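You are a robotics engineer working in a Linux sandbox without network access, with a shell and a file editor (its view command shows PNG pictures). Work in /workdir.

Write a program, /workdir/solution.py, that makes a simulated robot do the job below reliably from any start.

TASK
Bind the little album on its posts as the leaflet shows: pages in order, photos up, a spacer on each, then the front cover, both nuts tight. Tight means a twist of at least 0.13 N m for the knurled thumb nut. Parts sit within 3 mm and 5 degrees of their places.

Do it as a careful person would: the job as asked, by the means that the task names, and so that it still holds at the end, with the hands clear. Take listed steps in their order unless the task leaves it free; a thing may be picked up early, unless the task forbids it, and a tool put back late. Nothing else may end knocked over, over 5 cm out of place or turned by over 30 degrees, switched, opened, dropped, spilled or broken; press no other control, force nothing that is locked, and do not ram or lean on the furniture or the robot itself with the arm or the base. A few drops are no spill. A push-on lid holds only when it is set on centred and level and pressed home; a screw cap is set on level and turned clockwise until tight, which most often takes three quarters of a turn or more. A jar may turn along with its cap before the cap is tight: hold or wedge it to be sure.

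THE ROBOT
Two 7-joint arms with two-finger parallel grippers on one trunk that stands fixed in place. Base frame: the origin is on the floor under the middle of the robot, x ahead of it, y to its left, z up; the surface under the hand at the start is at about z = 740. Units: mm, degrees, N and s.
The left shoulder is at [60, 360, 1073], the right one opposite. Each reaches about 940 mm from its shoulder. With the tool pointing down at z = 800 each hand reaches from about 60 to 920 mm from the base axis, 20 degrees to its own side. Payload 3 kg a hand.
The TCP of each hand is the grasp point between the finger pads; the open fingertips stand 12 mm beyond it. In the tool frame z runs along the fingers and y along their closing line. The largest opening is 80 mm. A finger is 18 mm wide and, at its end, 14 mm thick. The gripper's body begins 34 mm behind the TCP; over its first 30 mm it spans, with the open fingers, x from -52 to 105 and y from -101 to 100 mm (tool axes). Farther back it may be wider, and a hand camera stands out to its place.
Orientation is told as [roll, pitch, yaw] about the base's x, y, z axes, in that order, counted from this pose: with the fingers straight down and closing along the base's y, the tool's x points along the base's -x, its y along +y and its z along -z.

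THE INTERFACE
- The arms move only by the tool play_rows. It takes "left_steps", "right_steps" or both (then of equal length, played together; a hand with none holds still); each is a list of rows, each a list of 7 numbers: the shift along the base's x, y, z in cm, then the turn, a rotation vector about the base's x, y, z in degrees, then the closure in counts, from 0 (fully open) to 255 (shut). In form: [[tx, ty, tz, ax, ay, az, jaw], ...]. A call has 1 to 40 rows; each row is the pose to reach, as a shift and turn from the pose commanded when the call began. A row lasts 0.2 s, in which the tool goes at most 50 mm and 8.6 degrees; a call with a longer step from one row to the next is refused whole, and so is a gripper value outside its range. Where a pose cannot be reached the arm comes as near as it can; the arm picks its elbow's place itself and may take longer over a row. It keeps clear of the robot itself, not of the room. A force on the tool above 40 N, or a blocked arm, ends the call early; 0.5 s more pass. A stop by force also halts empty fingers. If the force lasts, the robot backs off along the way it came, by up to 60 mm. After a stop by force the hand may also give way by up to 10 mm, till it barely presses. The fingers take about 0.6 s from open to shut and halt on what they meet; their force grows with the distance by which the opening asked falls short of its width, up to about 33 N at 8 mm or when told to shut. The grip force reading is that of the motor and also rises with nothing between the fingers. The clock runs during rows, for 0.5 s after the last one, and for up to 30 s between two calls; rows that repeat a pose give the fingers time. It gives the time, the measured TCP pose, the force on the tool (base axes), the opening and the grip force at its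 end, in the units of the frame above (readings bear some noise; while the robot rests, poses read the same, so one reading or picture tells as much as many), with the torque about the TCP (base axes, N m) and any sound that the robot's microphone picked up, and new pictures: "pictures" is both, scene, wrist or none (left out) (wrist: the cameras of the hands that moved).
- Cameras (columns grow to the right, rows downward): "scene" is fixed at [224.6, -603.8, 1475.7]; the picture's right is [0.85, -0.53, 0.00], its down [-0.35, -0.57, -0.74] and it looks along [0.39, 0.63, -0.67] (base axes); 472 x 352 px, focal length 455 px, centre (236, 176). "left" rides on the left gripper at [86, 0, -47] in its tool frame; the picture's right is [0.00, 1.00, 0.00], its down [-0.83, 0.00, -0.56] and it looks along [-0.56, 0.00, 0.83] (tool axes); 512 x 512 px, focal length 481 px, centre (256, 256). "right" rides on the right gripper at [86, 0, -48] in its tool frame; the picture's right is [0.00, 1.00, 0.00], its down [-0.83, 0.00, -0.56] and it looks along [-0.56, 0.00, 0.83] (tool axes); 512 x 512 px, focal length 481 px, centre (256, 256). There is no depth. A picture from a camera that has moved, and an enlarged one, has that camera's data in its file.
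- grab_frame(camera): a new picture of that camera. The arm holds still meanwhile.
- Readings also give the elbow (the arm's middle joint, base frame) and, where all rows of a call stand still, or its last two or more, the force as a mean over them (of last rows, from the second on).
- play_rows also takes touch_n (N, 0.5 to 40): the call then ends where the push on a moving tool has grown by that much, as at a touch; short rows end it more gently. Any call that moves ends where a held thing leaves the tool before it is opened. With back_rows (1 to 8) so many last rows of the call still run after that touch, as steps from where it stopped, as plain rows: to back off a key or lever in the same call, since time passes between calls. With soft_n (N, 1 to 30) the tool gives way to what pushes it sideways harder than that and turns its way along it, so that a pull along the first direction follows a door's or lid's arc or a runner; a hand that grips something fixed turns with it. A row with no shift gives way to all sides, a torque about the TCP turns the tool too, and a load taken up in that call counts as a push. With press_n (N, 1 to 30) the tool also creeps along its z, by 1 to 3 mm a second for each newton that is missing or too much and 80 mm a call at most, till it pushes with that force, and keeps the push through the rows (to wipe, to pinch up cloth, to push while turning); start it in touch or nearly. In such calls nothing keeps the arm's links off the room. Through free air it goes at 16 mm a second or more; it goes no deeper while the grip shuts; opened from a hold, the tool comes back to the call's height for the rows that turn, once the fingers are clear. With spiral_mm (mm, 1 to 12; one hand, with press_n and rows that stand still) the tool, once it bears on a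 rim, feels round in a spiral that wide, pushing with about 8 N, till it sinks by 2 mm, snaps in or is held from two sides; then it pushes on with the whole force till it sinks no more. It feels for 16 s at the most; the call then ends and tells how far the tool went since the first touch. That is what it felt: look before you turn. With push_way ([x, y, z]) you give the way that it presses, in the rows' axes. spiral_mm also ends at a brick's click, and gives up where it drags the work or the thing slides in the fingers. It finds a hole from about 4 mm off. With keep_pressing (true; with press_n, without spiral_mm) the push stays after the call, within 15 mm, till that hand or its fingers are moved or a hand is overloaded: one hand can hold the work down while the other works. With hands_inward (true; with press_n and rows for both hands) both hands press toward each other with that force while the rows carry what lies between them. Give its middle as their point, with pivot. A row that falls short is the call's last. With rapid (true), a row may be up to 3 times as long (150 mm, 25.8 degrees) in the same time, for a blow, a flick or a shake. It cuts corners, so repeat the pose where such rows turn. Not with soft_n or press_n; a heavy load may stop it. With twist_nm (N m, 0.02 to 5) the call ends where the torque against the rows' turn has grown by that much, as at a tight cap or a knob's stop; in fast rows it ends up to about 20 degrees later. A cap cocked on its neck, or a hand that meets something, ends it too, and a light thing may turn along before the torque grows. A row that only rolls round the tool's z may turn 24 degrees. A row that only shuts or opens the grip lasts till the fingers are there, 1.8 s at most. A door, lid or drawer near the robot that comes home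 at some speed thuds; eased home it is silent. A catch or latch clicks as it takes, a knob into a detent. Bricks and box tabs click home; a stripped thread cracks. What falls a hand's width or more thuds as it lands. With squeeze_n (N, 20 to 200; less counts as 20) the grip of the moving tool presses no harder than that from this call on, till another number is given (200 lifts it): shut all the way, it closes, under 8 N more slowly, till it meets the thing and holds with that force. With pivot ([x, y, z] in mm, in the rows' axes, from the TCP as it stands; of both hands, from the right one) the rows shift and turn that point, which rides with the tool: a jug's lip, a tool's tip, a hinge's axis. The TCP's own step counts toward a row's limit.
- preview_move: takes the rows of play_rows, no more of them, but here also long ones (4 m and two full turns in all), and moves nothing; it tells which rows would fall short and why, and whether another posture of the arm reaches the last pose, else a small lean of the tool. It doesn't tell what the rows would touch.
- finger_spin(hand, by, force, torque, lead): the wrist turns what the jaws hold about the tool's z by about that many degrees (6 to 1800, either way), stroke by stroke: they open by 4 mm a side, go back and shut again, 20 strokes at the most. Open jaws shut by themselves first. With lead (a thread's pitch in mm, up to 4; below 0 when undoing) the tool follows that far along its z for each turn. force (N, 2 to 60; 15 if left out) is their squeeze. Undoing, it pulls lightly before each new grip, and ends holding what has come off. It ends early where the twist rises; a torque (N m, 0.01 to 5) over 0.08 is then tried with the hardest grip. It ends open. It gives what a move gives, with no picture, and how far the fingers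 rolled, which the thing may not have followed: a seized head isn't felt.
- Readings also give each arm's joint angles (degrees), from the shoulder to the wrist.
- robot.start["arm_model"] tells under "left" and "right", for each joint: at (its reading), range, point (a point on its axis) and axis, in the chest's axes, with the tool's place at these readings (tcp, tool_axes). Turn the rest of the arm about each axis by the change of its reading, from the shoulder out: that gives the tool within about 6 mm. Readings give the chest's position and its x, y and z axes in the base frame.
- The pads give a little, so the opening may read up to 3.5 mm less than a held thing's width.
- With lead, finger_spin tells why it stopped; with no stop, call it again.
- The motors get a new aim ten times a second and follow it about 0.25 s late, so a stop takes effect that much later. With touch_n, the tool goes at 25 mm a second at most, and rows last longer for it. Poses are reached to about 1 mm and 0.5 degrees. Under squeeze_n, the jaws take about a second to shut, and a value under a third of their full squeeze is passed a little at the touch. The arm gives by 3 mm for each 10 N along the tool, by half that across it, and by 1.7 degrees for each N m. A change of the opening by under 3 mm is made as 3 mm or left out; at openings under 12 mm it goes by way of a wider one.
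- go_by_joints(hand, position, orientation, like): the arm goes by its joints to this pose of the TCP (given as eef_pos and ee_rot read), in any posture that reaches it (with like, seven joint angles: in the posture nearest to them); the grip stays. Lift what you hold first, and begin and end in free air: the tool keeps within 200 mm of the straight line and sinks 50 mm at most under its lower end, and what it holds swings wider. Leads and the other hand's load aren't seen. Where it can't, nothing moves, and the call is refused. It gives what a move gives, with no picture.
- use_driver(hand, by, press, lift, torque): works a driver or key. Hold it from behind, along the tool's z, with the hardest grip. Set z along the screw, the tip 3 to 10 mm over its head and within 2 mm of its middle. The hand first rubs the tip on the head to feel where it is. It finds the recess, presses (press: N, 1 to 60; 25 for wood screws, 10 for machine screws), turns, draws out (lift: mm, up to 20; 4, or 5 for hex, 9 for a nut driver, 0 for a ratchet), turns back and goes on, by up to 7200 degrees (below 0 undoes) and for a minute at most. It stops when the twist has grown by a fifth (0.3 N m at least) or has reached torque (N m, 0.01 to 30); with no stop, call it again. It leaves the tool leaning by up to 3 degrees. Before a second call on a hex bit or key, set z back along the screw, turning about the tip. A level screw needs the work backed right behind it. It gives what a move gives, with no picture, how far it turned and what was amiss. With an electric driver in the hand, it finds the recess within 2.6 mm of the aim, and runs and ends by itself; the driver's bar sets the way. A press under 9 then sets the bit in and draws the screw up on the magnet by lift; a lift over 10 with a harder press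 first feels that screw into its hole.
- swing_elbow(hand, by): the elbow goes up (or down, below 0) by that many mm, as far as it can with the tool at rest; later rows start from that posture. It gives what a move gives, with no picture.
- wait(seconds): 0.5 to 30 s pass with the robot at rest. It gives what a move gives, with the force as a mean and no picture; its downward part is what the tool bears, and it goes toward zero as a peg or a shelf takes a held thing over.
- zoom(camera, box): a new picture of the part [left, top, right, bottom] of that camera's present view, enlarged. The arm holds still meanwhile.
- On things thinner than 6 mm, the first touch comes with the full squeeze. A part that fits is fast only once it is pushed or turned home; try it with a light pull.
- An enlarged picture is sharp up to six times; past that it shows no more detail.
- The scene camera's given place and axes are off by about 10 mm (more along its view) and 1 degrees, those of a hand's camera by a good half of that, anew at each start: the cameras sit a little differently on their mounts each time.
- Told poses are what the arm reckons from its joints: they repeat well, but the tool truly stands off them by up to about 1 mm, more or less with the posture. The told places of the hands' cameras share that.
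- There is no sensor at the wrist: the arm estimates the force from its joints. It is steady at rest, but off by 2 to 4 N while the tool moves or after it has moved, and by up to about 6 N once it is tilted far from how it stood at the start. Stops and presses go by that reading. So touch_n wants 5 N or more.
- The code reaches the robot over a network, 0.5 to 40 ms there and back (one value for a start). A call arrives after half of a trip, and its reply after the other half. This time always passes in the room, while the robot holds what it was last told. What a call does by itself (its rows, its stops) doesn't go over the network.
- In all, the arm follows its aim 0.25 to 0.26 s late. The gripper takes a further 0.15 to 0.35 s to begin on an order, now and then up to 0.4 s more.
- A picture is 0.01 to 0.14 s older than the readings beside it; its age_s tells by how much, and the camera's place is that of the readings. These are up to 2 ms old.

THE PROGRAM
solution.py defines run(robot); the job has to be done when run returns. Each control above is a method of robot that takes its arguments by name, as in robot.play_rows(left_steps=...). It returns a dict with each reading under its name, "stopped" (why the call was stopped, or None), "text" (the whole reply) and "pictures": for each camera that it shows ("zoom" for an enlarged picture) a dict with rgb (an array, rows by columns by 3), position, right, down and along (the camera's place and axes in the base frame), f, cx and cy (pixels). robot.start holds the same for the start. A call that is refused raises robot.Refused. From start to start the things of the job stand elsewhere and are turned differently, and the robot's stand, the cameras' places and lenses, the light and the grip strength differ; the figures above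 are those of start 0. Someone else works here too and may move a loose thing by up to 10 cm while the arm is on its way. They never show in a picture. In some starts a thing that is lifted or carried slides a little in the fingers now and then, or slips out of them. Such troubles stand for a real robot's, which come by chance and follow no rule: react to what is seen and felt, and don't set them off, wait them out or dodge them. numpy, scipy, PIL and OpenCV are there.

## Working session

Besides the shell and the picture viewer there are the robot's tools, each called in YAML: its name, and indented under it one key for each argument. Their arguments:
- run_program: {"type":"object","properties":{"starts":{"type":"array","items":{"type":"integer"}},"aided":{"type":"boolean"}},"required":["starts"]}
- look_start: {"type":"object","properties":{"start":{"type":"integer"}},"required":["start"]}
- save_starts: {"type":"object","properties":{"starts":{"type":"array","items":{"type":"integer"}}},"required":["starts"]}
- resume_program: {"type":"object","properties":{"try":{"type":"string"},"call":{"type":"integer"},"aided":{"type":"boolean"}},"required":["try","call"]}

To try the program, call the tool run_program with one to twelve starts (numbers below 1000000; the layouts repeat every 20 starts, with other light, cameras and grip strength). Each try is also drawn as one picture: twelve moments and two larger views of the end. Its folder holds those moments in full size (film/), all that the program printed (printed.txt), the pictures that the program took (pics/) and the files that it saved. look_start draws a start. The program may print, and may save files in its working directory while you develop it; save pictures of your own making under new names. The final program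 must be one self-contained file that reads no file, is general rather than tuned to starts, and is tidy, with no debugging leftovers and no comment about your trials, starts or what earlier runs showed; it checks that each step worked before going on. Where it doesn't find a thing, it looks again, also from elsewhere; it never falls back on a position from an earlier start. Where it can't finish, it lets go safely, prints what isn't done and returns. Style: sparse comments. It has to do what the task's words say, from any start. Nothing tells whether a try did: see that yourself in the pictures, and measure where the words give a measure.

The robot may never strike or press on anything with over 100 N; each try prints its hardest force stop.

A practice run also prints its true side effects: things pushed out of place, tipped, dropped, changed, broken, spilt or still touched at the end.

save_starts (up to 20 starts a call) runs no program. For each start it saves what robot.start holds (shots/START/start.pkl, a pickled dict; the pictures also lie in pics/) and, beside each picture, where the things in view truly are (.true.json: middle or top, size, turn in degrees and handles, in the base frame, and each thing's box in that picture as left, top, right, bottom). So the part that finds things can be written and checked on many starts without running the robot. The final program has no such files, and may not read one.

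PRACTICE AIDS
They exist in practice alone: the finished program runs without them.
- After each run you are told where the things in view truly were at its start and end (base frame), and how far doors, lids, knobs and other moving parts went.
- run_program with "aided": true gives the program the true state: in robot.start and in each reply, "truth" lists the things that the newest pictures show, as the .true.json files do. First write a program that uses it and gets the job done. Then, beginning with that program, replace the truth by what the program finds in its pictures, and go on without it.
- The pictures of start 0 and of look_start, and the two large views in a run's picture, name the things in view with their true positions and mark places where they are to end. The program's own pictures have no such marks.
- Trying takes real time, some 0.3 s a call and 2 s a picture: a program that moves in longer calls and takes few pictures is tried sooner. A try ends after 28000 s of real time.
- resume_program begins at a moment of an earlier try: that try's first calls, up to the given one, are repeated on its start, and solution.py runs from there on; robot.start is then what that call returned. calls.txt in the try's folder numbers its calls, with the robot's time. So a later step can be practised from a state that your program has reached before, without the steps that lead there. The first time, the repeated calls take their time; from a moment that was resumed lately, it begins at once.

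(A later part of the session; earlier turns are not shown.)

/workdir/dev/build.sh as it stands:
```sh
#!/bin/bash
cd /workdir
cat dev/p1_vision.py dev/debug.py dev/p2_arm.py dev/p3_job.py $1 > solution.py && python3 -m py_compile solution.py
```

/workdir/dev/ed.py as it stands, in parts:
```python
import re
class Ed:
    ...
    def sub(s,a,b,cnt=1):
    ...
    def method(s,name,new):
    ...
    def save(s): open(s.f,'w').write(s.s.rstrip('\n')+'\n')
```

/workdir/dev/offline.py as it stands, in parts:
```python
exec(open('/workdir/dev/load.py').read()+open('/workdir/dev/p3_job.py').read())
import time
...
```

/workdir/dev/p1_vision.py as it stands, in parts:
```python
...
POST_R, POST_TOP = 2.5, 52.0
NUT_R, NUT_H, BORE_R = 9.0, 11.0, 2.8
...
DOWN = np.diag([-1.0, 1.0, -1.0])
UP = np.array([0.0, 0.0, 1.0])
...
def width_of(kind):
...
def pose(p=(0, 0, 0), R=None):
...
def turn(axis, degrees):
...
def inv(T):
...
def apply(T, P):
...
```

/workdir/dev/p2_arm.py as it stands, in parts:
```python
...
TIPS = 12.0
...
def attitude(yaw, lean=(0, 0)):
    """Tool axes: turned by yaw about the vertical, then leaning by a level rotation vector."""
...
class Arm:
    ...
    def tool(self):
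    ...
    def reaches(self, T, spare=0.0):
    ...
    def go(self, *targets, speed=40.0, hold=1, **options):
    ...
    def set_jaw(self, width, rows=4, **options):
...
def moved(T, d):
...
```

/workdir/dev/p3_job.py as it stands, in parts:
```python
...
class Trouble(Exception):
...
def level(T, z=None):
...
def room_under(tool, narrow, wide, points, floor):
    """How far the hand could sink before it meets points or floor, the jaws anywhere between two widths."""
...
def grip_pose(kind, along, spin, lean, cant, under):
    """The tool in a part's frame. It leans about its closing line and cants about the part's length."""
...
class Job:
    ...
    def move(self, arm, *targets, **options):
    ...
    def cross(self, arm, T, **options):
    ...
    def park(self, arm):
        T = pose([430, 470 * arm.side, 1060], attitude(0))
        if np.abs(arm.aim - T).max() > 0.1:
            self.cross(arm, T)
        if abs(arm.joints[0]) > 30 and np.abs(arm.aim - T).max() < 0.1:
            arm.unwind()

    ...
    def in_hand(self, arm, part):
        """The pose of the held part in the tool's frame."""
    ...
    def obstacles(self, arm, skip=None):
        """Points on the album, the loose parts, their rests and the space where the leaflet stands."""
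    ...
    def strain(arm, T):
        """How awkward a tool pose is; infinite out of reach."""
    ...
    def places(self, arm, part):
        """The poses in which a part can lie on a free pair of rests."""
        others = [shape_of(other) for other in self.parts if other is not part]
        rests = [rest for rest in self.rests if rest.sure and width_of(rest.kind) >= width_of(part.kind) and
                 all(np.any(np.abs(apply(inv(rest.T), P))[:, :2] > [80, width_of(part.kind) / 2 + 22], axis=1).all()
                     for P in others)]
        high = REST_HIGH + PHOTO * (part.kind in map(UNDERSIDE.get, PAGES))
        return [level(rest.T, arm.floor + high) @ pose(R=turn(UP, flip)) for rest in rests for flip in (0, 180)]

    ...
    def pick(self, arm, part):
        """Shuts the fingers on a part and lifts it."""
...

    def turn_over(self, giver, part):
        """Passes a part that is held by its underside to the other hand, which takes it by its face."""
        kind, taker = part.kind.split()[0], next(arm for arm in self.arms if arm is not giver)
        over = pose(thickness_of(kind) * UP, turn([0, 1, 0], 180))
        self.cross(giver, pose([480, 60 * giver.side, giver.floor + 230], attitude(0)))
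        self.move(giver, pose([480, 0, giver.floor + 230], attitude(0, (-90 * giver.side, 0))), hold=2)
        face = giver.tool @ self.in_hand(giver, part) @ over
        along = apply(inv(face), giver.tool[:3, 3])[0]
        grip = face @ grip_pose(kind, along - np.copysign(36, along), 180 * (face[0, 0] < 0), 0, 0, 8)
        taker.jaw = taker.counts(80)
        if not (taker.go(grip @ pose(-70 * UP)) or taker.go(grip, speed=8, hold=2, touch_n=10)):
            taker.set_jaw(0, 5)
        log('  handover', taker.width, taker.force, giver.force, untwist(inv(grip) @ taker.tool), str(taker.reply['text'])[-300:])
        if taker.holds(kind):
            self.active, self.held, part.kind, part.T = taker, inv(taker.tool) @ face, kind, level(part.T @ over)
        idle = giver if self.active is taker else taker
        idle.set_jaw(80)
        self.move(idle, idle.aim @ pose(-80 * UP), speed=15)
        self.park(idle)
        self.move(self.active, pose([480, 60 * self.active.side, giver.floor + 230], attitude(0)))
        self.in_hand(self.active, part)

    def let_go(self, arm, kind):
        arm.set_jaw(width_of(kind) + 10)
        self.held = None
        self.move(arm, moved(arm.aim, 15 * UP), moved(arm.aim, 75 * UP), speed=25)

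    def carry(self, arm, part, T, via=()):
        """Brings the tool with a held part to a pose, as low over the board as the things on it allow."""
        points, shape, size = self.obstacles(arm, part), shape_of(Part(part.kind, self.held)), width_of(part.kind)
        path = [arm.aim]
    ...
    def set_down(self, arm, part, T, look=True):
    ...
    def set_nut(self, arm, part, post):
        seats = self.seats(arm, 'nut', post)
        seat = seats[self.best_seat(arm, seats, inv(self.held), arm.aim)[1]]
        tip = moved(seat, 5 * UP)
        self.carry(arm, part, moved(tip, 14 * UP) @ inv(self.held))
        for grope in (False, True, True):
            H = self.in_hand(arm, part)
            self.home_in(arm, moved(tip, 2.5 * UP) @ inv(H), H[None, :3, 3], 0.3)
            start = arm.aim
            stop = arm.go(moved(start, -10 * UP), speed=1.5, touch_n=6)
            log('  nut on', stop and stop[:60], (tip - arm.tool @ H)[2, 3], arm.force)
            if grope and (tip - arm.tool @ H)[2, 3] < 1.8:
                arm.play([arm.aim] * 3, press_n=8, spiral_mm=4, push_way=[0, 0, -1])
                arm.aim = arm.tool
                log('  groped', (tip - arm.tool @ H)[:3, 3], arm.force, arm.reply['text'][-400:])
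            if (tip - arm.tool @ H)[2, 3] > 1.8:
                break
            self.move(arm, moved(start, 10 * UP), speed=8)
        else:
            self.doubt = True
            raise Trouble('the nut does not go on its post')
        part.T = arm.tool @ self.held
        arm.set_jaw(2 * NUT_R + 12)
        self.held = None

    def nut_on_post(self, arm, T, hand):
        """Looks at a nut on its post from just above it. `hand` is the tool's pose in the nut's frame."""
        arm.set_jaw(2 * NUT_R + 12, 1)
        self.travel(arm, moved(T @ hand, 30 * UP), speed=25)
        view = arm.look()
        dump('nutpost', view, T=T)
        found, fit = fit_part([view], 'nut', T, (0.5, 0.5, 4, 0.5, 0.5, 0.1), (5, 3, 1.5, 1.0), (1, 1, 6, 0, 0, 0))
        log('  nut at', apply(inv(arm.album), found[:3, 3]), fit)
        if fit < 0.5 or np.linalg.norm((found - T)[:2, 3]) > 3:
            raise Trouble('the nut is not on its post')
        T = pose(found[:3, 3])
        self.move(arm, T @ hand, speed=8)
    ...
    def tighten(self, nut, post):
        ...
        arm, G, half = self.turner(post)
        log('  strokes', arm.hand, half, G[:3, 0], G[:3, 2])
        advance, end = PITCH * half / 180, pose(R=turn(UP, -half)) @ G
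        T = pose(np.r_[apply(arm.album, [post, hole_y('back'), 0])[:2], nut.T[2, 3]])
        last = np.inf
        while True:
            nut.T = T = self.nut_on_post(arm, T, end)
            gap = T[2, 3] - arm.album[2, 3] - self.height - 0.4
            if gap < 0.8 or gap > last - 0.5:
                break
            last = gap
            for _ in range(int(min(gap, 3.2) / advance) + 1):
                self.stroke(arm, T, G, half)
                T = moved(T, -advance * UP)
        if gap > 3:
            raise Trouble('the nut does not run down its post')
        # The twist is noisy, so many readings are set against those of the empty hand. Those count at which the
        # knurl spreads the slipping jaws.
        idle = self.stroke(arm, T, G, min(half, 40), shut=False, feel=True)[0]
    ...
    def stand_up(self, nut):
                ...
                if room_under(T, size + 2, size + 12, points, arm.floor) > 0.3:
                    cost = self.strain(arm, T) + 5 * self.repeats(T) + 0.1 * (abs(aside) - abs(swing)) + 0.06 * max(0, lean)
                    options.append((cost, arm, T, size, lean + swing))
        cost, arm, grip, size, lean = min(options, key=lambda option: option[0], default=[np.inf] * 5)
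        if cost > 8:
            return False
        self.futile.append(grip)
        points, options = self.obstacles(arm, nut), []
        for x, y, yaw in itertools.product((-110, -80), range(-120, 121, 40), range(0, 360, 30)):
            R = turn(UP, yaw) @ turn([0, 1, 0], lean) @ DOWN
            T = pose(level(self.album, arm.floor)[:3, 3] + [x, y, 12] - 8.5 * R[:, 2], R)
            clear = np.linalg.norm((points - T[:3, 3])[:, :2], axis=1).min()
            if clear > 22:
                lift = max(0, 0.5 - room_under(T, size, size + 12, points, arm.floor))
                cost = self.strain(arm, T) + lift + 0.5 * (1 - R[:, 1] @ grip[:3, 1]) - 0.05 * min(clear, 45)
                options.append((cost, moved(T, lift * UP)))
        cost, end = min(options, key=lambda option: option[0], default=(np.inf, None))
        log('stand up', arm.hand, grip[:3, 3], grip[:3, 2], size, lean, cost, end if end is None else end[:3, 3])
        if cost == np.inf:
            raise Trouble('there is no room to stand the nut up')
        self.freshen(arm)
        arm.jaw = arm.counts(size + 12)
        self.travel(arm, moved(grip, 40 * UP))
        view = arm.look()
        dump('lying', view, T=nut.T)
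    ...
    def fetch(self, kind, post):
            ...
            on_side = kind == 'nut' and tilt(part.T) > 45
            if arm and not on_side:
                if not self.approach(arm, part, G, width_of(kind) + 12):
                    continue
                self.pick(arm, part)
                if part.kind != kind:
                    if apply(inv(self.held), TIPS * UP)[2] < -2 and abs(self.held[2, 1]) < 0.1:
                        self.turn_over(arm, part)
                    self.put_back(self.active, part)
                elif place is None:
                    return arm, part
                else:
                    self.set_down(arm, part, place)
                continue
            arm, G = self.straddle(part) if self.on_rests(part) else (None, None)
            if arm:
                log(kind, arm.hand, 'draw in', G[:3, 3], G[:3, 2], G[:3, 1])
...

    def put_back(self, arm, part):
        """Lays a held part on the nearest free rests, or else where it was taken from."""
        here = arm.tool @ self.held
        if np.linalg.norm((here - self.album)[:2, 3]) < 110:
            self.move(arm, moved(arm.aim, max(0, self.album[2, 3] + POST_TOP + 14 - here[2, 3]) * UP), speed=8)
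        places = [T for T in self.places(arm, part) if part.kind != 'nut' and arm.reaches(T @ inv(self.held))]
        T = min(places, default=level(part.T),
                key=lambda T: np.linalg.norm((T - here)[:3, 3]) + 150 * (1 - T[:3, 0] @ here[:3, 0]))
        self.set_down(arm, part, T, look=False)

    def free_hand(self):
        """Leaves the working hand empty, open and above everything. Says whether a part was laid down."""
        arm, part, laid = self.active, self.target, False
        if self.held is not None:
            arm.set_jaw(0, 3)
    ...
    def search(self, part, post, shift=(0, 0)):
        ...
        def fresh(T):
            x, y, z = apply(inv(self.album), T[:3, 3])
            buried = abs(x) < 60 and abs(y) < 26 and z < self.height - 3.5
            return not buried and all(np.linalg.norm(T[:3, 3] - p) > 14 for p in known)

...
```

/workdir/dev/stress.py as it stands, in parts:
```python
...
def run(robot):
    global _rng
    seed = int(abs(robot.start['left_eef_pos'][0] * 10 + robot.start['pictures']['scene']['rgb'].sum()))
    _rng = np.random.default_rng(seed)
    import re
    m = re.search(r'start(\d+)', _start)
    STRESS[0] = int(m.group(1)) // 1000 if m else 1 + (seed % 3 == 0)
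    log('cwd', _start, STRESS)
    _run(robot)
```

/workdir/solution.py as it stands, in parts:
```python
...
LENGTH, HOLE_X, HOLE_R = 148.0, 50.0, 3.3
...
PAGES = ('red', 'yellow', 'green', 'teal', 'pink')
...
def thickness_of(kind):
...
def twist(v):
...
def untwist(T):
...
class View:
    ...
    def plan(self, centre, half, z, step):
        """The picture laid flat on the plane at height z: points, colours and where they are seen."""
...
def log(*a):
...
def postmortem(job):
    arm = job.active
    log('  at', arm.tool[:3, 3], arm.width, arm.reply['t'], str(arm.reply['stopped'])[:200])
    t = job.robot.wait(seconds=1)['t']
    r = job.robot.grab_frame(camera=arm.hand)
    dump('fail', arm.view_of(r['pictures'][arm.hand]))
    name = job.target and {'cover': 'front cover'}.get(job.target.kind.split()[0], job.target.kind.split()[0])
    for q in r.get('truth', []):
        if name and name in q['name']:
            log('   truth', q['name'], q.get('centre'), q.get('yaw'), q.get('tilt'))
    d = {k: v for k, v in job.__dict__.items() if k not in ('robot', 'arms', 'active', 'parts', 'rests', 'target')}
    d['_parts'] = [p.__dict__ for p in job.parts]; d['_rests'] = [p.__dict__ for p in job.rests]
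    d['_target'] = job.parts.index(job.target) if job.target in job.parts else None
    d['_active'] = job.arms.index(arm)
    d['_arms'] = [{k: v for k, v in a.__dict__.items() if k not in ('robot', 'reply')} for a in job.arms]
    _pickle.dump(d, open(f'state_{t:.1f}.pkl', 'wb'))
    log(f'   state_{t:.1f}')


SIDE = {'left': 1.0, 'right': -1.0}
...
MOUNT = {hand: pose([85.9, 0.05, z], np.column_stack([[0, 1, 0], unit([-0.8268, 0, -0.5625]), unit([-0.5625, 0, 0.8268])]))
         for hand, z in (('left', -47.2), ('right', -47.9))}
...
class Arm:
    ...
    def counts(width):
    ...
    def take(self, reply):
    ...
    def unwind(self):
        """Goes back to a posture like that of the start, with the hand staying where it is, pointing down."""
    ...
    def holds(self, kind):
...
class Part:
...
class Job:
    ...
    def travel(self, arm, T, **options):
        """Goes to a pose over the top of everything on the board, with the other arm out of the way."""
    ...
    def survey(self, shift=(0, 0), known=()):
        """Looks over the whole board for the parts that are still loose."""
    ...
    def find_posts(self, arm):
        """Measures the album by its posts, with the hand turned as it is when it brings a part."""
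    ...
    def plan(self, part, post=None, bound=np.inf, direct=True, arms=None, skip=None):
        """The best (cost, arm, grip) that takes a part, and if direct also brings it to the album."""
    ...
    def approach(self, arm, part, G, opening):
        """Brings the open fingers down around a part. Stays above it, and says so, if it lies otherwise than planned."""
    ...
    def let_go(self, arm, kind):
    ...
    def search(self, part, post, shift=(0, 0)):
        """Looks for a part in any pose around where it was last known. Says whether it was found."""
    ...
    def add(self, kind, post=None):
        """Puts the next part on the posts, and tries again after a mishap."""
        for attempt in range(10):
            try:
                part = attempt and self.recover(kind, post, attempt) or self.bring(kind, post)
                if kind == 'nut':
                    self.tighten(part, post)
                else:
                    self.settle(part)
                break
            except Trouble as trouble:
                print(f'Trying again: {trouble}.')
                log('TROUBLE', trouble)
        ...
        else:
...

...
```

View /tmp/m.png

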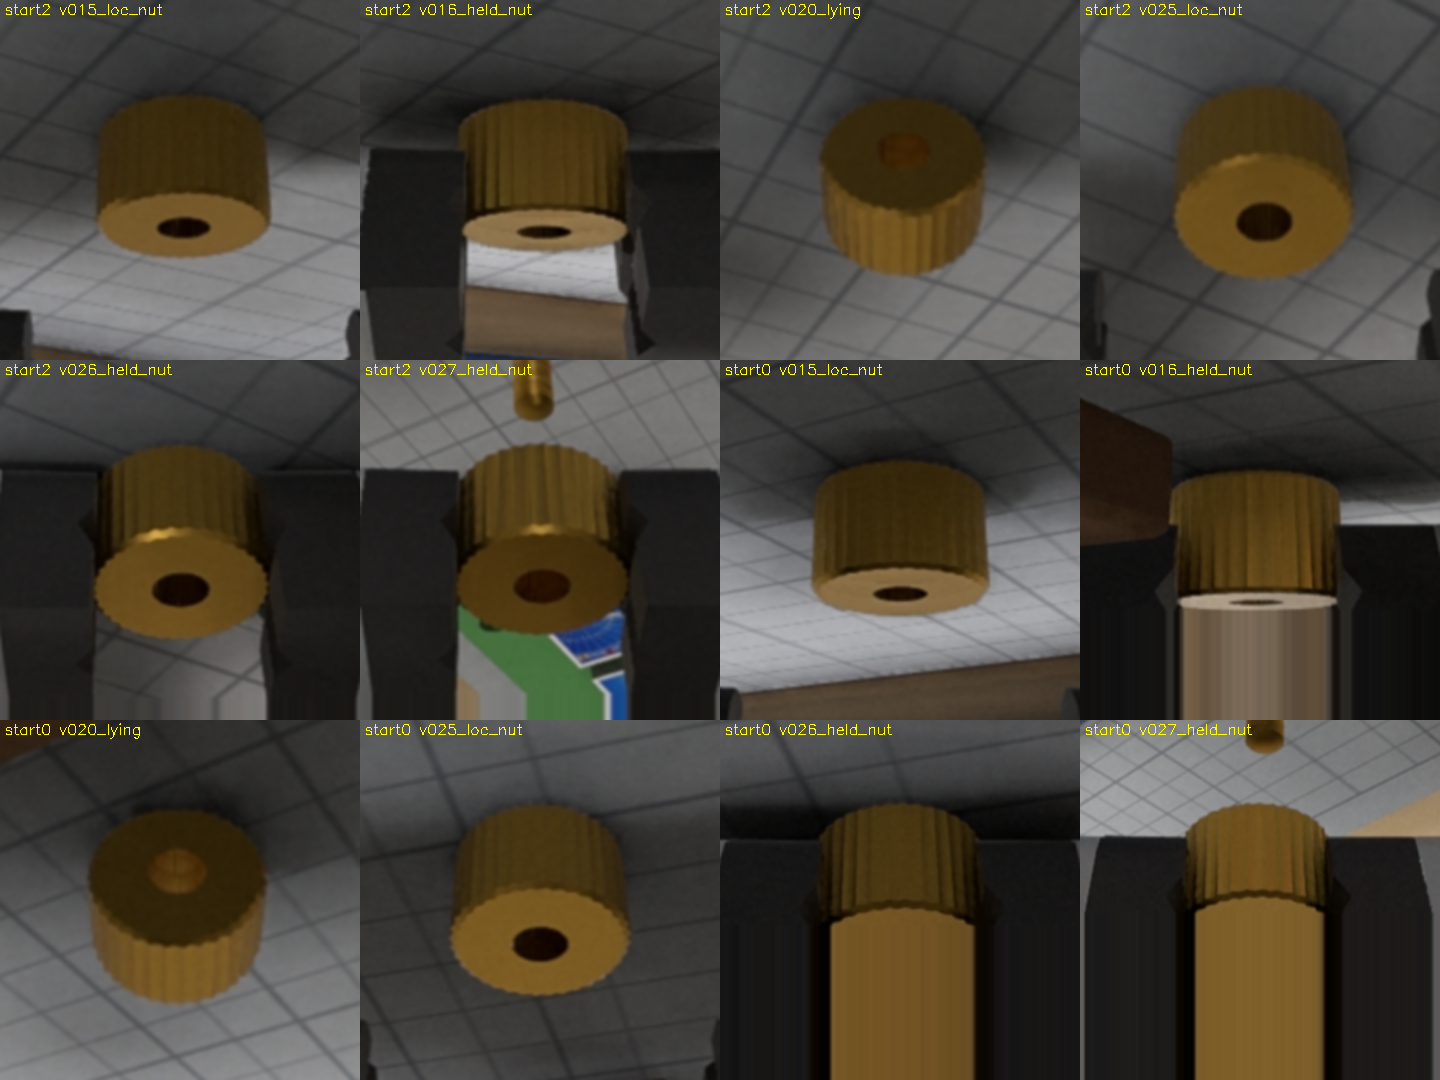

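```bash
cd /workdir; cat > /tmp/e2.py <<'EOF'
import sys; sys.path.insert(0,'dev')
from ed import Ed
e=Ed('p3_job.py')
e.sub("if abs(arm.joints[0]) > 30 and","if abs(arm.joints[0]) > 40 and")
e.sub('''        """The poses in which a part can lie on a free pair of rests."""
''','''        """The poses in which a part can lie on a free pair of rests, or a nut on the bare board."""
        if part.kind == 'nut':
            taken = cKDTree(self.obstacles(arm, part)[:, :2])
            spots = level(self.album, arm.floor)[:3, 3] + [(x, y, 0) for x in (-110, -80) for y in range(-120, 121, 40)]
            return [pose(p, turn(UP, yaw)) for p in spots if taken.query(p[:2])[0] > 24 for yaw in range(0, 360, 30)]
''')
e.sub('''        for x, y, yaw in itertools.product((-110, -80), range(-120, 121, 40), range(0, 360, 30)):
            R = turn(UP, yaw) @ turn([0, 1, 0], lean) @ DOWN
            T = pose(level(self.album, arm.floor)[:3, 3] + [x, y, 12] - 8.5 * R[:, 2], R)
            clear = np.linalg.norm((points - T[:3, 3])[:, :2], axis=1).min()
            if clear > 22:
                lift = max(0, 0.5 - room_under(T, size, size + 12, points, arm.floor))
                cost = self.strain(arm, T) + lift + 0.5 * (1 - R[:, 1] @ grip[:3, 1]) - 0.05 * min(clear, 45)
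                options.append((cost, moved(T, lift * UP)))
''','''        for place in self.places(arm, nut):
            T = place @ pose(12 * UP, turn([0, 1, 0], lean) @ DOWN) @ pose(-8.5 * UP)
            lift = max(0, 0.5 - room_under(T, size, size + 12, points, arm.floor))
            options.append((self.strain(arm, T) + lift + 0.5 * (1 - T[:3, 1] @ grip[:3, 1]), moved(T, lift * UP)))
''')
e.method('put_back','''
    def put_back(self, arm, part):
        """Lays a held part in the nearest free place, or else where it was taken from."""
        here, size, points = arm.tool @ self.held, width_of(part.kind), self.obstacles(arm, part)
        if np.linalg.norm((here - self.album)[:2, 3]) < 110:
            self.move(arm, moved(arm.aim, max(0, self.album[2, 3] + POST_TOP + 14 - here[2, 3]) * UP), speed=8)

        def cost(T):
            cramped = max(0, -room_under(T @ inv(self.held), size, size + 10, points, arm.floor))
            return np.linalg.norm((T - here)[:3, 3]) + 150 * (1 - T[:3, 0] @ here[:3, 0]) + 30 * cramped

        places = [T for T in self.places(arm, part) if arm.reaches(T @ inv(self.held))]
        self.set_down(arm, part, min(places, key=cost, default=level(part.T)), look=False)
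''')
e.sub('''        self.cross(giver, pose([480, 60 * giver.side, giver.floor + 230], attitude(0)))
        self.move(giver, pose([480, 0, giver.floor + 230], attitude(0, (-90 * giver.side, 0))), hold=2)
        face = giver.tool @ self.in_hand(giver, part) @ over
        along = apply(inv(face), giver.tool[:3, 3])[0]
        grip = face @ grip_pose(kind, along - np.copysign(36, along), 180 * (face[0, 0] < 0), 0, 0, 8)
''','''        crosswise = 90 * giver.side * (kind == 'nut')
        self.cross(giver, pose([480, 60 * giver.side, giver.floor + 230], attitude(crosswise)))
        self.move(giver, pose([480, 0, giver.floor + 230], attitude(crosswise, (-90 * giver.side, 0))), hold=2)
        face = giver.tool @ self.in_hand(giver, part) @ over
        if kind == 'nut':
            grip = face @ grip_pose(kind, 0, np.degrees(np.arctan2(face[0, 1], face[0, 0])), 0, 0, -4.5)
        else:
            along = apply(inv(face), giver.tool[:3, 3])[0]
            grip = face @ grip_pose(kind, along - np.copysign(36, along), 180 * (face[0, 0] < 0), 0, 0, 8)
''')
e.sub("stop = arm.go(moved(start, -10 * UP), speed=1.5, touch_n=6)","stop = arm.go(moved(start, -12.5 * UP), speed=1.5, touch_n=6)")
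e.sub('''        part.T = arm.tool @ self.held
        arm.set_jaw(2 * NUT_R + 12)
        self.held = None
''','''        part.T = arm.tool @ self.held
        arm.set_jaw(2 * NUT_R + 12)
        self.held = None
        if (tip - part.T)[2, 3] > 7.2:
            self.invert(arm, part)
            raise Trouble('the nut slid down its post without taking the thread, and was turned over')

    def invert(self, arm, nut):
        """Takes a nut that sits loose on the cover by its upper half, and lays it down the other way up."""
        nut.T[2, 3] = arm.album[2, 3] + self.height
        self.move(arm, moved(arm.aim, (nut.T[2, 3] + NUT_H - 5 - apply(arm.aim, TIPS * UP)[2]) * UP), speed=4)
        self.pick(arm, nut)
        self.turn_over(arm, nut)
        self.put_back(self.active, nut)
''')
e.sub("return not buried and all(","return not buried and y < 160 and all(")
e.save()
EOF
python3 /tmp/e2.py; grep -n "nut" runs/023_start25/log.txt | head -20; grep -n "" runs/023_start25/calls.txt | sed -n '1,3p;300,306p' | cut -c1-200; ls runs | tail -n 40
```

```text
2:[1][2][3]parts [('cover', 805, -277, 766), ('red', 691, -276, 768), ('teal', 584, -277, 765), ('spacer', 755, -392, 765), ('spacer', 755, 260, 765), ('yellow', 583, 145, 767), ('spacer', 754, 316, 766), ('spacer', 564, -67, 765), ('spacer', 757, -447, 762), ('pink', 693, 145, 767), ('green', 799, 145, 768), ('nut', 629, -32, 754), ('nut', 627, -119, 754)]
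14:[7][8][9]parts [('red', 694, -280, 765), ('teal', 586, -279, 763), ('cover', 805, -281, 765), ('spacer', 565, -69, 766), ('pink', 695, 140, 764), ('yellow', 585, 141, 764), ('spacer', 756, -396, 764), ('spacer', 756, 255, 765), ('spacer', 756, 309, 765), ('green', 808, 141, 763), ('spacer', 756, -451, 763), ('nut', 629, -123, 754), ('nut', 628, -35, 754)]
127:nut right  0.81 [ 0.  0. 14.] [ 0.  0. -1.] t 486.7
128:[81]  loc nut [ 627.44 -122.4   753.96] 0.0 0.0 0.98
129:[82]  loc nut [ 627.15 -122.23  754.  ] -0.0 0.0 0.84
133:  nut on None 4.37 [0.7 1.9 5.5]
135:[85]  nut at [-50.4   19.84  47.75] 0.99
146:[86]  nut at [-50.57  19.47  44.75] 0.98
155:[87]  nut at [-50.58  19.44  43.18] 0.95
174:nut right  0.84 [ 0.  0. 14.] [ 0.  0. -1.] t 787.9
175:[88]  loc nut [630.34 -33.75 754.08] 0.0 0.0 0.93
176:[89]  loc nut [630.49 -33.58 754.12] -0.0 0.0 0.88
180:  nut on None 4.38 [0.6 1.4 4.9]
182:[92]  nut at [49.29 20.41 47.66] 0.93
193:[93]  nut at [49.21 20.54 44.86] 0.9
202:[94]  nut at [49.42 20.28 42.82] 0.86
210:[95]  nut at [-50.93  20.32  42.74] 0.97
1:1 2.6 s play_rows
2:2 4.3 s play_rows
3:3 4.3 s grab_frame
300:300 473.6 s play_rows
301:301 473.6 s grab_frame
302:302 474.4 s play_rows
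303:303 475.5 s play_rows
304:304 476.3 s play_rows
305:305 477.4 s play_rows
306:306 478.2 s play_rows
017_start27
018_start24
019_start24
020_start24
021_start21
021_start25
021_start26
021_start29
022_start24
023_start1004
023_start1005
023_start1008
023_start1013
023_start1014
023_start1016
023_start1017
023_start1019
023_start25
023_start30
023_start31
023_start32
024_start1004
024_start1005
024_start1008
024_start1013
024_start1014
024_start1016
024_start1017
024_start1019
024_start2000
024_start2003
024_start2006
024_start2011
025_start0
026_start0
027_start0
028_start0
028_start10
028_start2
028_start3
```

```bash
cd /workdir; cat > /tmp/e3.py <<'EOF'
import sys; sys.path.insert(0,'dev')
from ed import Ed
e=Ed('p3_job.py')
e.sub("stop = arm.go(moved(start, -12.5 * UP), speed=1.5, touch_n=6)","stop = arm.go(moved(start, -10 * UP), speed=1.5, touch_n=6)")
e.sub('''        if (tip - part.T)[2, 3] > 7.2:
            self.invert(arm, part)
            raise Trouble('the nut slid down its post without taking the thread, and was turned over')
''','')
e.sub("        nut.T[2, 3] = arm.album[2, 3] + self.height\n","")
e.sub('''            if gap < 0.8 or gap > last - 0.5:
                break
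''','''            if gap < 2 and post not in self.twists:
                self.invert(arm, nut)
                raise Trouble('the nut slid down its post without taking the thread, and was turned over')
            self.twists[post] = 0.0
            if gap < 0.8 or gap > last - 0.5:
                break
''')
e.sub('''        part.T = arm.tool @ self.held
        arm.set_jaw(2 * NUT_R + 12)
''','''        part.T = arm.tool @ self.held
        self.twists.pop(post, None)
        arm.set_jaw(2 * NUT_R + 12)
''')
e.save()
EOF
python3 /tmp/e3.py; for s in 25 30 31 32; do echo == $s; grep -h "calib\|felt\|album " runs/023_start$s/log.txt | sed 's/\[[0-9]*\]//g'; t=$(grep -h "^nut " runs/023_start$s/log.txt | head -1 | awk '{print $NF}'); grep " $t s" runs/023_start$s/calls.txt; done
```

```text
== 25
calib right [-0.21  3.05  0.34  0.25 -0.35  0.22] [0.4  0.51 0.29] 0.19 12 754.45
  felt [-0.33 -0.33] 754.12
calib left [-0.55 -3.96  5.54 -0.58 -0.51  0.32] [0.46 0.59 0.32] 0.2 8 753.77
  felt [0.09 0.39] 754.01
album right [734.85 -69.38 766.14] -90.48 0.69 0.0
album left [735.18 -68.5  766.01] -90.37 0.7 5.5
313 486.7 s play_rows
314 486.7 s grab_frame
== 30
calib right [ 0.65  5.79  1.72  0.08 -0.12 -0.99] [0.35 0.55 0.27] 0.15 12 754.03
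  felt [-0.34 -0.24] 753.74
calib left [ 1.86  7.82  8.77 -0.54  0.38 -0.44] [0.36 0.51 0.28] 0.2 11 753.55
album right [ 685.32 -120.36  765.73] -89.8 0.68 0.0
album left [ 685.19 -119.29  765.55] -89.16 0.69 0.0
292 463.7 s play_rows
== 31
calib right [-2.08  5.22 -4.27  0.02  0.2  -0.65] [0.43 0.57 0.29] 0.18 11 753.56
  felt [0.47 0.57] 754.07
calib left [-0.85 -5.39 -4.52 -0.19 -0.95  0.15] [0.45 0.55 0.29] 0.14 10 753.23
  felt [0.33 0.53] 753.66
album right [735.13 -19.54 766.1 ] -89.85 0.68 0.0
album left [734.72 -19.53 765.66] -90.33 0.71 0.0
281 447.8 s play_rows
== 32
calib right [-1.79 -2.43 -4.75  0.01  0.09  0.33] [0.43 0.56 0.29] 0.23 11 753.12
  felt [0.71 0.81] 753.89
calib left [ 2.76  4.63  7.02 -0.15 -0.12 -0.23] [0.34 0.49 0.27] 0.17 12 753.29
  felt [0.97 0.67] 754.1
album right [ 685.59 -170.59  765.91] -90.57 0.64 0.0
album left [ 685.93 -169.79  766.1 ] -90.37 0.76 8.5
324 485.0 s play_rows
325 485.0 s grab_frame
```

```bash
cd /workdir; cat > dev/x4.py <<'EOF'

CAL = {25: ([-0.21, 3.05, 0.34, 0.25, -0.35, 0.22], -0.33, 754.12, [-0.55, -3.96, 5.54, -0.58, -0.51, 0.32], 0.24, 754.01, (735, -69)),
       30: ([0.65, 5.79, 1.72, 0.08, -0.12, -0.99], -0.29, 753.74, [1.86, 7.82, 8.77, -0.54, 0.38, -0.44], 0, 753.55, (685, -120)),
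       31: ([-2.08, 5.22, -4.27, 0.02, 0.2, -0.65], 0.52, 754.07, [-0.85, -5.39, -4.52, -0.19, -0.95, 0.15], 0.43, 753.66, (735, -19.5)),
       32: ([-1.79, -2.43, -4.75, 0.01, 0.09, 0.33], 0.76, 753.89, [2.76, 4.63, 7.02, -0.15, -0.12, -0.23], 0.82, 754.1, (685.6, -170.4))}
def run(robot):
    import os, re
    c = CAL[int(re.search(r'start(\d+)', os.getcwd()).group(1))]
    robot.start['pictures'] = {h: robot.grab_frame(camera=h)['pictures'][h] for h in SIDE}
    job = Job(robot)
    job.album = pose([*c[6], 766], turn(UP, -90))
    for arm, (x, err, floor) in zip(job.arms, (c[:3], c[3:6])):
        arm.fix = pose(-err * MOUNT[arm.hand][2, :3]) @ twist(np.array(x)); arm.floor = floor; arm.album = job.album
    job.stack = ['back'] + [k for p in PAGES for k in (p, 'spacer')] + ['cover']; job.height = 42.0
    bx, by = c[6][0] - 40, c[6][1]
    job.rests = [Part(k, pose([bx + x, by + y, 764], turn(UP, a))) for k, x, y, a in
                 [('red', x, y, -90) for x in (-110, 0, 110) for y in (-210, 210)] + [('spacer', -130, 0, -90)] + [('spacer', 60, y, 0) for y in (-380, -325, 325, 380)]]
    job.survey()
    near, far = sorted(job.arms, key=lambda arm: np.linalg.norm(arm.shoulder - job.album[:3, 3]))
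    for arm in job.arms:
        job.travel(arm, pose([430, 470 * arm.side, 1060], attitude(0)))
        log('parked', arm.joints)
        for by_ in (-60, -60):
            arm.take(robot.swing_elbow(hand=arm.hand, by=by_)); log('swung', arm.joints)
        arm.unwind()
    for arm in (far, near):
        job.find_posts(arm)
    def nuts(tag):
        r = robot.grab_frame(camera=job.active.hand)
        log(tag, [(q['centre'], q['tilt']) for q in r.get('truth', []) if 'nut' in q['name']])
    for post in (-HOLE_X, HOLE_X):
        nut = min((p for p in job.parts if p.kind == 'nut'), key=lambda p: p.T[0, 3])
        job.target = nut
        _, arm, G = job.plan(nut, post)
        G = G @ pose([0, 0, -4])
        try:
            job.approach(arm, nut, G, 30); job.pick(arm, nut)
            job.turn_over(arm, nut); job.put_back(job.active, nut)
            job.search(nut, post); nuts('flipped')
            job.add('nut', post)
        except Trouble as t:
            log('FAIL', t); postmortem(job)
            return
        nuts('end')
_stroke = Job.stroke
_count = [0]
def _s(arm, T, G, half, shut=True, feel=False):
    if not shut:
        raise StopIteration
    return _stroke(arm, T, G, half, shut, feel)
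Job.stroke = staticmethod(_s)
_tighten = Job.tighten
def _t(self, nut, post):
    try:
        _tighten(self, nut, post)
    except StopIteration:
        self.let_go(self.active, 'nut')
Job.tighten = _t
EOF
dev/build.sh dev/x4.py; sed -i 's/for attempt in range(10):/for attempt in range(3):/' solution.py
```

```text
(no output)
```

resume_program:
  try: "023_start25"
  call: 314
  aided: true

```text
start 25: the program ran to its end; ended at 573 s after 46 calls; force stops 2, the hardest at 48 N; side effects: pa nut1 is still touched; picture: runs/029_start25/film.png
truly, at the start (base frame, mm): red album page middle [695.0, -280.0, 767.0], turned -90.0 degrees; spacer strip middle [755.0, 255.0, 766.0], turned 0.0 degrees; yellow album page middle [585.0, 140.0, 767.0], turned -90.0 degrees; spacer strip middle [755.0, 310.0, 766.0], turned 0.0 degrees; green album page middle [805.0, 140.0, 767.0], turned -90.0 degrees; spacer strip middle [755.0, -395.0, 766.0], turned 0.0 degrees; teal album page middle [585.0, -280.0, 767.0], turned -90.0 degrees; spacer strip middle [755.0, -450.0, 766.0], turned 0.0 degrees; pink album page middle [695.0, 140.0, 767.0], turned -90.0 degrees; spacer strip middle [565.0, -70.0, 766.0], turned -90.0 degrees; front cover middle [805.0, -280.0, 766.0], turned -90.0 degrees; knurled thumb nut middle [630.0, -35.0, 759.0], turned -90.0 degrees; knurled thumb nut middle [627.0, -124.0, 759.0], turned 14.0 degrees; grey project board middle [695.0, -70.0, 755.0], turned -90.0 degrees; back cover middle [735.0, -70.0, 792.0], turned -90.0 degrees
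truly, at the end (base frame, mm): red album page middle [735.0, -70.0, 773.0], turned -90.0 degrees; yellow album page middle [735.0, -70.0, 780.0], turned -90.0 degrees; green album page middle [735.0, -70.0, 787.0], turned -90.0 degrees; teal album page middle [735.0, -70.0, 794.0], turned -90.0 degrees; pink album page middle [735.0, -69.0, 800.0], turned -90.0 degrees; front cover middle [735.0, -70.0, 806.0], turned -90.0 degrees; knurled thumb nut middle [630.0, -35.0, 759.0], turned -90.0 degrees; knurled thumb nut middle [490.0, -2.0, 986.0], turned -179.0 degrees; grey project board middle [695.0, -70.0, 755.0], turned -90.0 degrees; back cover middle [735.0, -70.0, 792.0], turned -90.0 degrees
```

```bash
cd /workdir; cat runs/029_start25/log.txt | cut -c1-420; ls runs/029_start25/pics | tail -n 3;  python3 dev/show.py 2 runs/029_start25/v*held_nut.pkl runs/029_start25/v*fail.pkl
```

```text
  unwound [-19.8 -27.9   3.  148.4   1.5  59.5 -17.9] [ 0.52 -0.31 -0.63  0.02 -0.07  0.06] None
[1][2][3]parts [('nut', 629, -35, 754), ('nut', 627, -123, 754)]
parked [-23.8 -27.9   6.7 148.3   3.6  59.7 -19.7]
swung [-73.9 -45.   51.  146.   35.7  70.5 -46.3]
swung [-85.6 -57.3  58.1 144.4  46.5  79.8 -55.5]
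  unwound [-19.7 -27.8   2.8 148.4   1.5  59.3 -17.8] [-0.48  0.01  0.11 -0.08 -0.06  0.14] None
parked [-20.5 -27.7   3.7 148.2   2.3  60.  -18.5]
swung [-74.3 -45.4  51.3 145.8  36.1  71.2 -46.7]
swung [-86.2 -58.1  58.3 144.2  47.1  80.8 -56. ]
  unwound [-19.7 -27.9   3.  148.4   1.7  59.5 -17.7] [-0.1   0.42  0.34 -0.02 -0.04 -0.29] None
[4][5]album left [735.29 -68.83 766.01] -90.38 1.0 5.5
[6][7]album right [734.82 -69.64 766.12] -90.45 1.0 0.0
[8]  loc nut [ 626.9  -122.57  754.  ] 0.0 0.0 0.96
[9]  loc nut [ 627.36 -122.42  754.04] -0.0 0.0 0.84
[10]  held [-0.43 -0.05  0.25  0.11 -0.9  -0.  ] 1.0 16.0
[11]  held [-0.13 -0.1  -0.03 -0.29  0.19  0.  ] 1.0 16.0
  handover 17.7 [ 4.8  0.1 -1.9] [1.8 1.5 2.5] [-0.16  0.56  0.04 -0.2   0.06  0.14] idth: 16.0
right_grip_force: 26.8
right_joint angles: [80.2, 25.6, -59.8, 139.5, 120.5, 97.6, 33.5]
right_elbow: [159.9, -201.0, 1339.9]
left joints allow a turn about the tool's z of: [140.0, -180.0]
chest position: [-0.0, 0.0, 1073.1]
chest axes: [[1.0, 0.0, 0.0], [0.0, 1.0, 0.0], [0.0, 0.0, 1.0]]
FAIL the right arm stopped: stopped in row 5 (left hand): the force on the tool passed its limit at 48 N (the readings are from after the 
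  at [480.58  22.96 984.38] 17.7 568.2 None
[12]   truth knurled thumb nut [490.0, -2.0, 986.0] -179.0 90
   state_572.6
394_right.png
402_left.json
402_left.png
v010_held_nut grey [0.01 0.06] [-1.02 -0.35  0.67  0.02 -0.34 -0.  ] 1.0
v011_held_nut grey [0.02 0.05] [-0.35 -0.17  0.13 -0.11  0.49 -0.  ] 1.0
```

View /tmp/m.png

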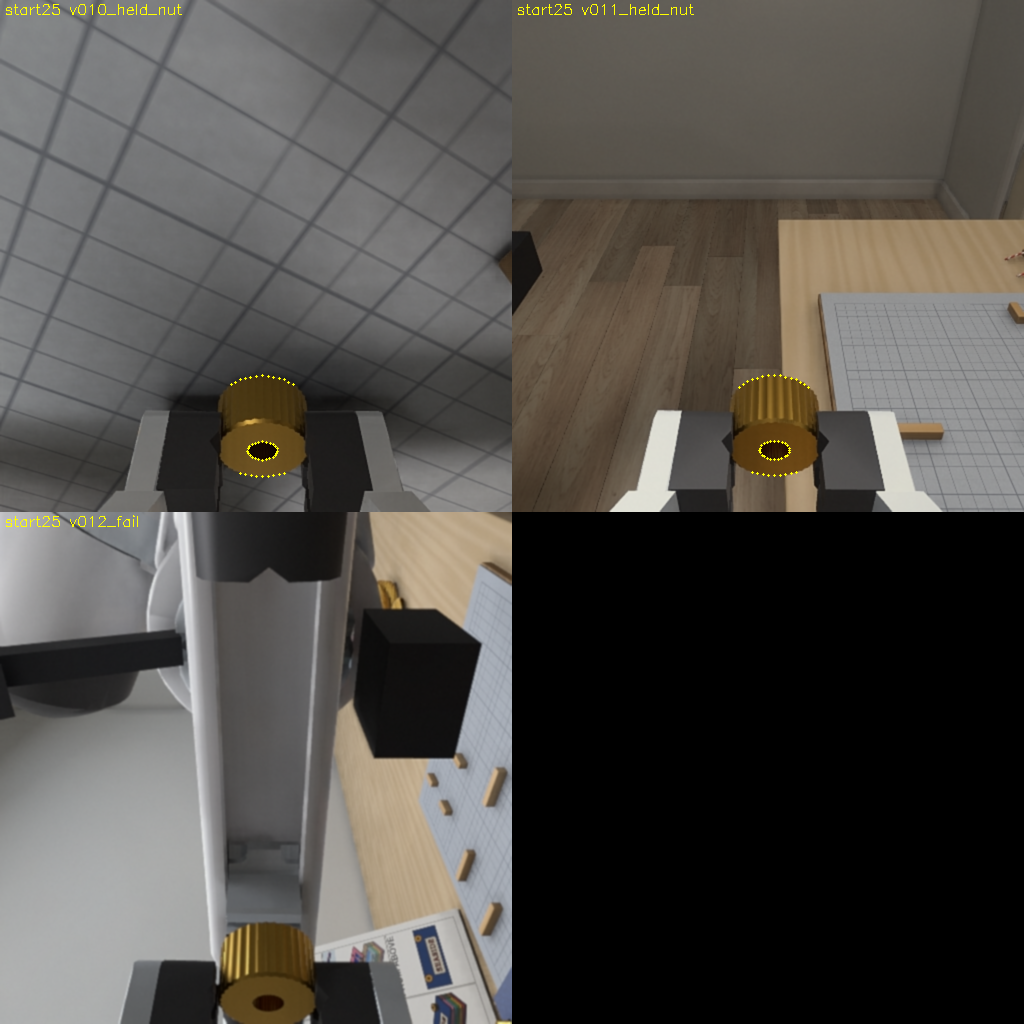

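```bash
cd /workdir; tail -n 12 runs/029_start25/calls.txt; ls runs/029_start25 runs/029_start25/film; python3 - <<'EOF'
import pickle,numpy as np
np.set_printoptions(precision=2,suppress=True)
import glob
exec(open('dev/p1_vision.py').read()+open('dev/p2_arm.py').read())
d=pickle.load(open(glob.glob('runs/029_start25/state*')[0],'rb'))
for a in d['_arms']: print(a['hand'],a['aim'],a['reading'],a['width'],a['force'],a['joints'])
EOF
```

```text
349 543.7 s grab_frame
350 544.7 s play_rows
351 550.5 s play_rows
352 554.3 s play_rows
353 554.3 s grab_frame
354 557.9 s play_rows
355 561.9 s play_rows
356 568.2 s play_rows
357 569.5 s play_rows
358 571.1 s play_rows
359 572.6 s wait
360 572.6 s grab_frame
runs/029_start25:
calls.txt
film
film.png
log.txt
pics
printed.txt
solution.py
state_572.6.pkl
v001_over.pkl
v002_over.pkl
v003_over.pkl
v004_posts.pkl
v005_posts.pkl
v006_posts.pkl
v007_posts.pkl
v008_loc_nut.pkl
v009_loc_nut.pkl
v010_held_nut.pkl
v011_held_nut.pkl
v012_fail.pkl

runs/029_start25/film:
00_0s.png
01_40s.png
02_68s.png
03_86s.png
04_125s.png
05_164s.png
06_204s.png
07_261s.png
08_323s.png
09_381s.png
10_474s.png
11_573s.png
right [[ -0.     1.    -0.1  460.54]
 [ -0.01   0.1    1.   -16.7 ]
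 [  1.     0.     0.01 986.5 ]
 [  0.     0.     0.     1.  ]] [[ -0.     1.    -0.1  460.5 ]
 [ -0.01   0.1    1.   -17.7 ]
 [  1.     0.     0.01 986.2 ]
 [  0.     0.     0.     1.  ]] 80.0 [2.7 0.4 1.4] [ 78.5  24.7 -60.8 140.5 113.3 102.2  31.9]
left [[ -1.    -0.     0.01 480.41]
 [ -0.01  -0.    -1.    23.  ]
 [  0.    -1.     0.   984.95]
 [  0.     0.     0.     1.  ]] [[ -1.     0.     0.01 480.4 ]
 [ -0.01   0.    -1.    22.4 ]
 [ -0.    -1.    -0.   984.4 ]
 [  0.     0.     0.     1.  ]] 17.7 [ 4.8  0.1 -1.9] [ 15.8  12.4   3.3 139.7 107.3  80.3 -63.8]
```

View /workdir/runs/029_start25/film.png

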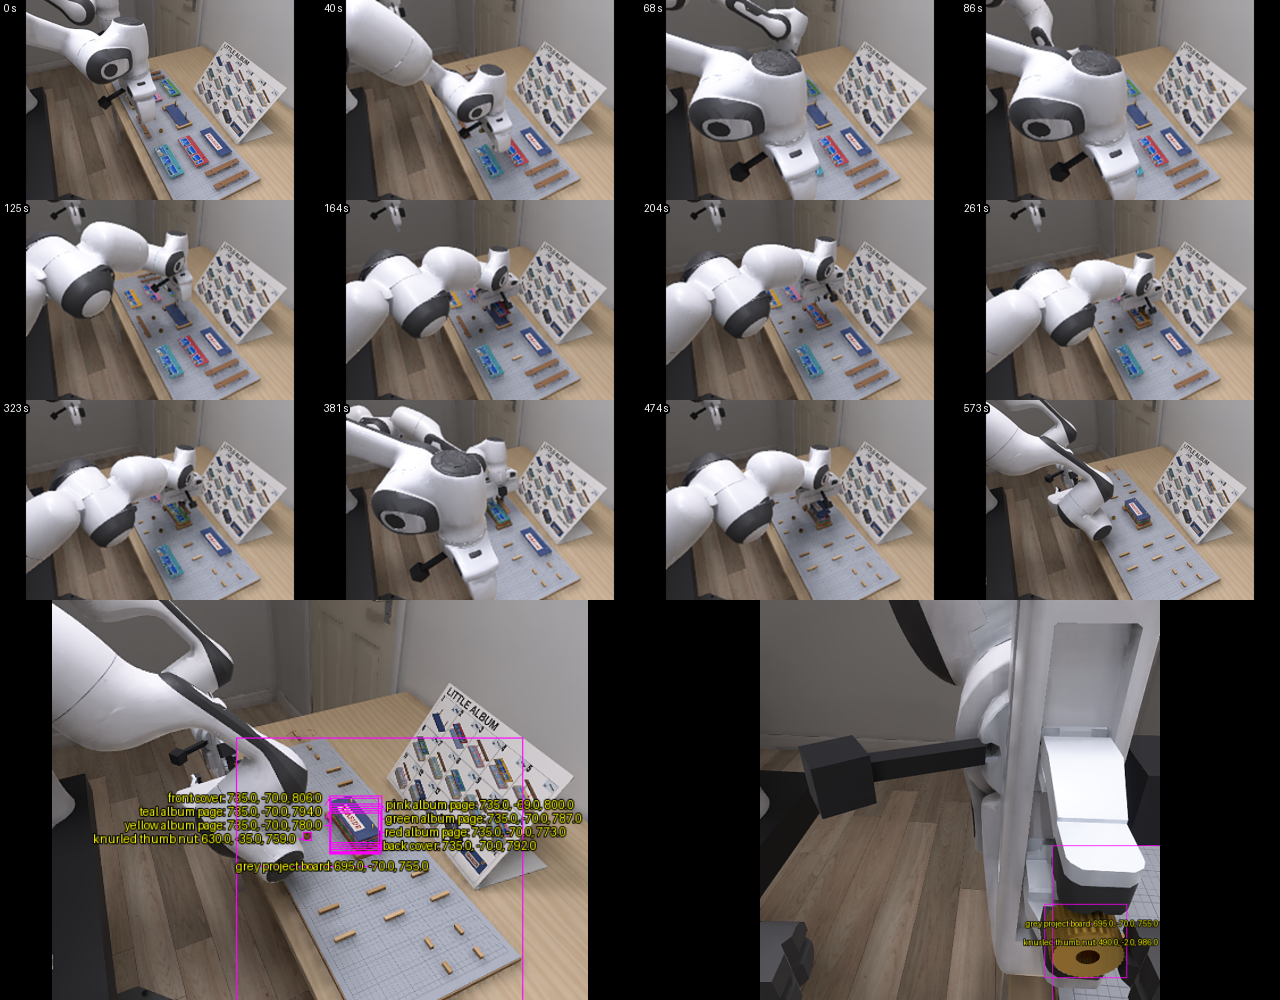

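```bash
cd /workdir; cat > /tmp/e4.py <<'EOF'
import sys; sys.path.insert(0,'dev')
from ed import Ed
e=Ed('p3_job.py')
e.method('turn_over','''
    def turn_over(self, giver, part):
        """Passes a part that is held by its underside to the other hand, which takes it by its face."""
        kind, taker = part.kind.split()[0], next(arm for arm in self.arms if arm is not giver)
        over = pose(thickness_of(kind) * UP, turn([0, 1, 0], 180))
        self.cross(giver, pose([480, 60 * giver.side, giver.floor + 230], attitude(0)))
        self.move(giver, pose([480, 0, giver.floor + 230], attitude(0, (-90 * giver.side, 0))), hold=2)
        face = giver.tool @ self.in_hand(giver, part) @ over
        if kind == 'nut':
            spin = np.degrees(np.arctan2(face[0, 1], face[0, 0]))
            grips = [face @ grip_pose(kind, 0, spin, 0, 0, under) for under in (-5.5, -6.8, -8)]
        else:
            along = apply(inv(face), giver.tool[:3, 3])[0]
            grips = [face @ grip_pose(kind, along - np.copysign(36, along), 180 * (face[0, 0] < 0), 0, 0, 8)]
        taker.jaw = taker.counts(80)
        for grip in () if taker.go(grips[0] @ pose(-70 * UP)) else grips:
            if not taker.go(grip, speed=8, hold=2, touch_n=10):
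                taker.set_jaw(0, 5)
            log('  handover', taker.width, taker.force, giver.force, untwist(inv(grip) @ taker.tool), taker.reply['stopped'])
            if taker.holds(kind):
                self.active, self.held, part.kind, part.T = taker, inv(taker.tool) @ face, kind, level(part.T @ over)
                break
            taker.set_jaw(80)
        idle = giver if self.active is taker else taker
        idle.set_jaw(80)
        self.move(idle, idle.aim @ pose(-80 * UP), speed=15)
        self.park(idle)
        self.move(self.active, pose([480, 60 * self.active.side, giver.floor + 230], attitude(0)))
        self.in_hand(self.active, part)
''')
e.sub("NUT_H - 5 - apply","NUT_H - 4.5 - apply")
e.save()
EOF
python3 /tmp/e4.py; sed -i 's/G @ pose(\[0, 0, -4\])/G @ pose([0, 0, -4.5])/; s/for by_ in (-60, -60)/for by_ in ()/' dev/x4.py; dev/build.sh dev/x4.py; sed -i 's/for attempt in range(10):/for attempt in range(3):/' solution.py
```

```text
(no output)
```

resume_program:
  try: "023_start25"
  call: 314
  aided: true

```text
start 25: the program ran to its end; ended at 1182 s after 343 calls; force stops 0; side effects: none; picture: runs/030_start25/film.png
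truly, at the start (base frame, mm): red album page middle [695.0, -280.0, 767.0], turned -90.0 degrees; spacer strip middle [755.0, 255.0, 766.0], turned 0.0 degrees; yellow album page middle [585.0, 140.0, 767.0], turned -90.0 degrees; spacer strip middle [755.0, 310.0, 766.0], turned 0.0 degrees; green album page middle [805.0, 140.0, 767.0], turned -90.0 degrees; spacer strip middle [755.0, -395.0, 766.0], turned 0.0 degrees; teal album page middle [585.0, -280.0, 767.0], turned -90.0 degrees; spacer strip middle [755.0, -450.0, 766.0], turned 0.0 degrees; pink album page middle [695.0, 140.0, 767.0], turned -90.0 degrees; spacer strip middle [565.0, -70.0, 766.0], turned -90.0 degrees; front cover middle [805.0, -280.0, 766.0], turned -90.0 degrees; knurled thumb nut middle [630.0, -35.0, 759.0], turned -90.0 degrees; knurled thumb nut middle [627.0, -124.0, 759.0], turned 14.0 degrees; grey project board middle [695.0, -70.0, 755.0], turned -90.0 degrees; back cover middle [735.0, -70.0, 792.0], turned -90.0 degrees
truly, at the end (base frame, mm): red album page middle [735.0, -70.0, 773.0], turned -90.0 degrees; yellow album page middle [736.0, -70.0, 780.0], turned -91.0 degrees; green album page middle [736.0, -70.0, 787.0], turned -90.0 degrees; teal album page middle [736.0, -70.0, 794.0], turned -91.0 degrees; pink album page middle [735.0, -69.0, 801.0], turned -90.0 degrees; front cover middle [736.0, -70.0, 807.0], turned -90.0 degrees; knurled thumb nut middle [755.0, -120.0, 814.0], turned 179.0 degrees; knurled thumb nut middle [755.0, -20.0, 814.0], turned -115.0 degrees; back cover middle [735.0, -69.0, 792.0], turned -90.0 degrees; grey project board middle [695.0, -70.0, 755.0], turned -90.0 degrees; album leaflet middle [1006.0, -123.0, 873.0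], turned -96.0 degrees
Trying again: the nut slid down its post without taking the thread, and was turned over.
Trying again: the nut slid down its post without taking the thread, and was turned over.
```

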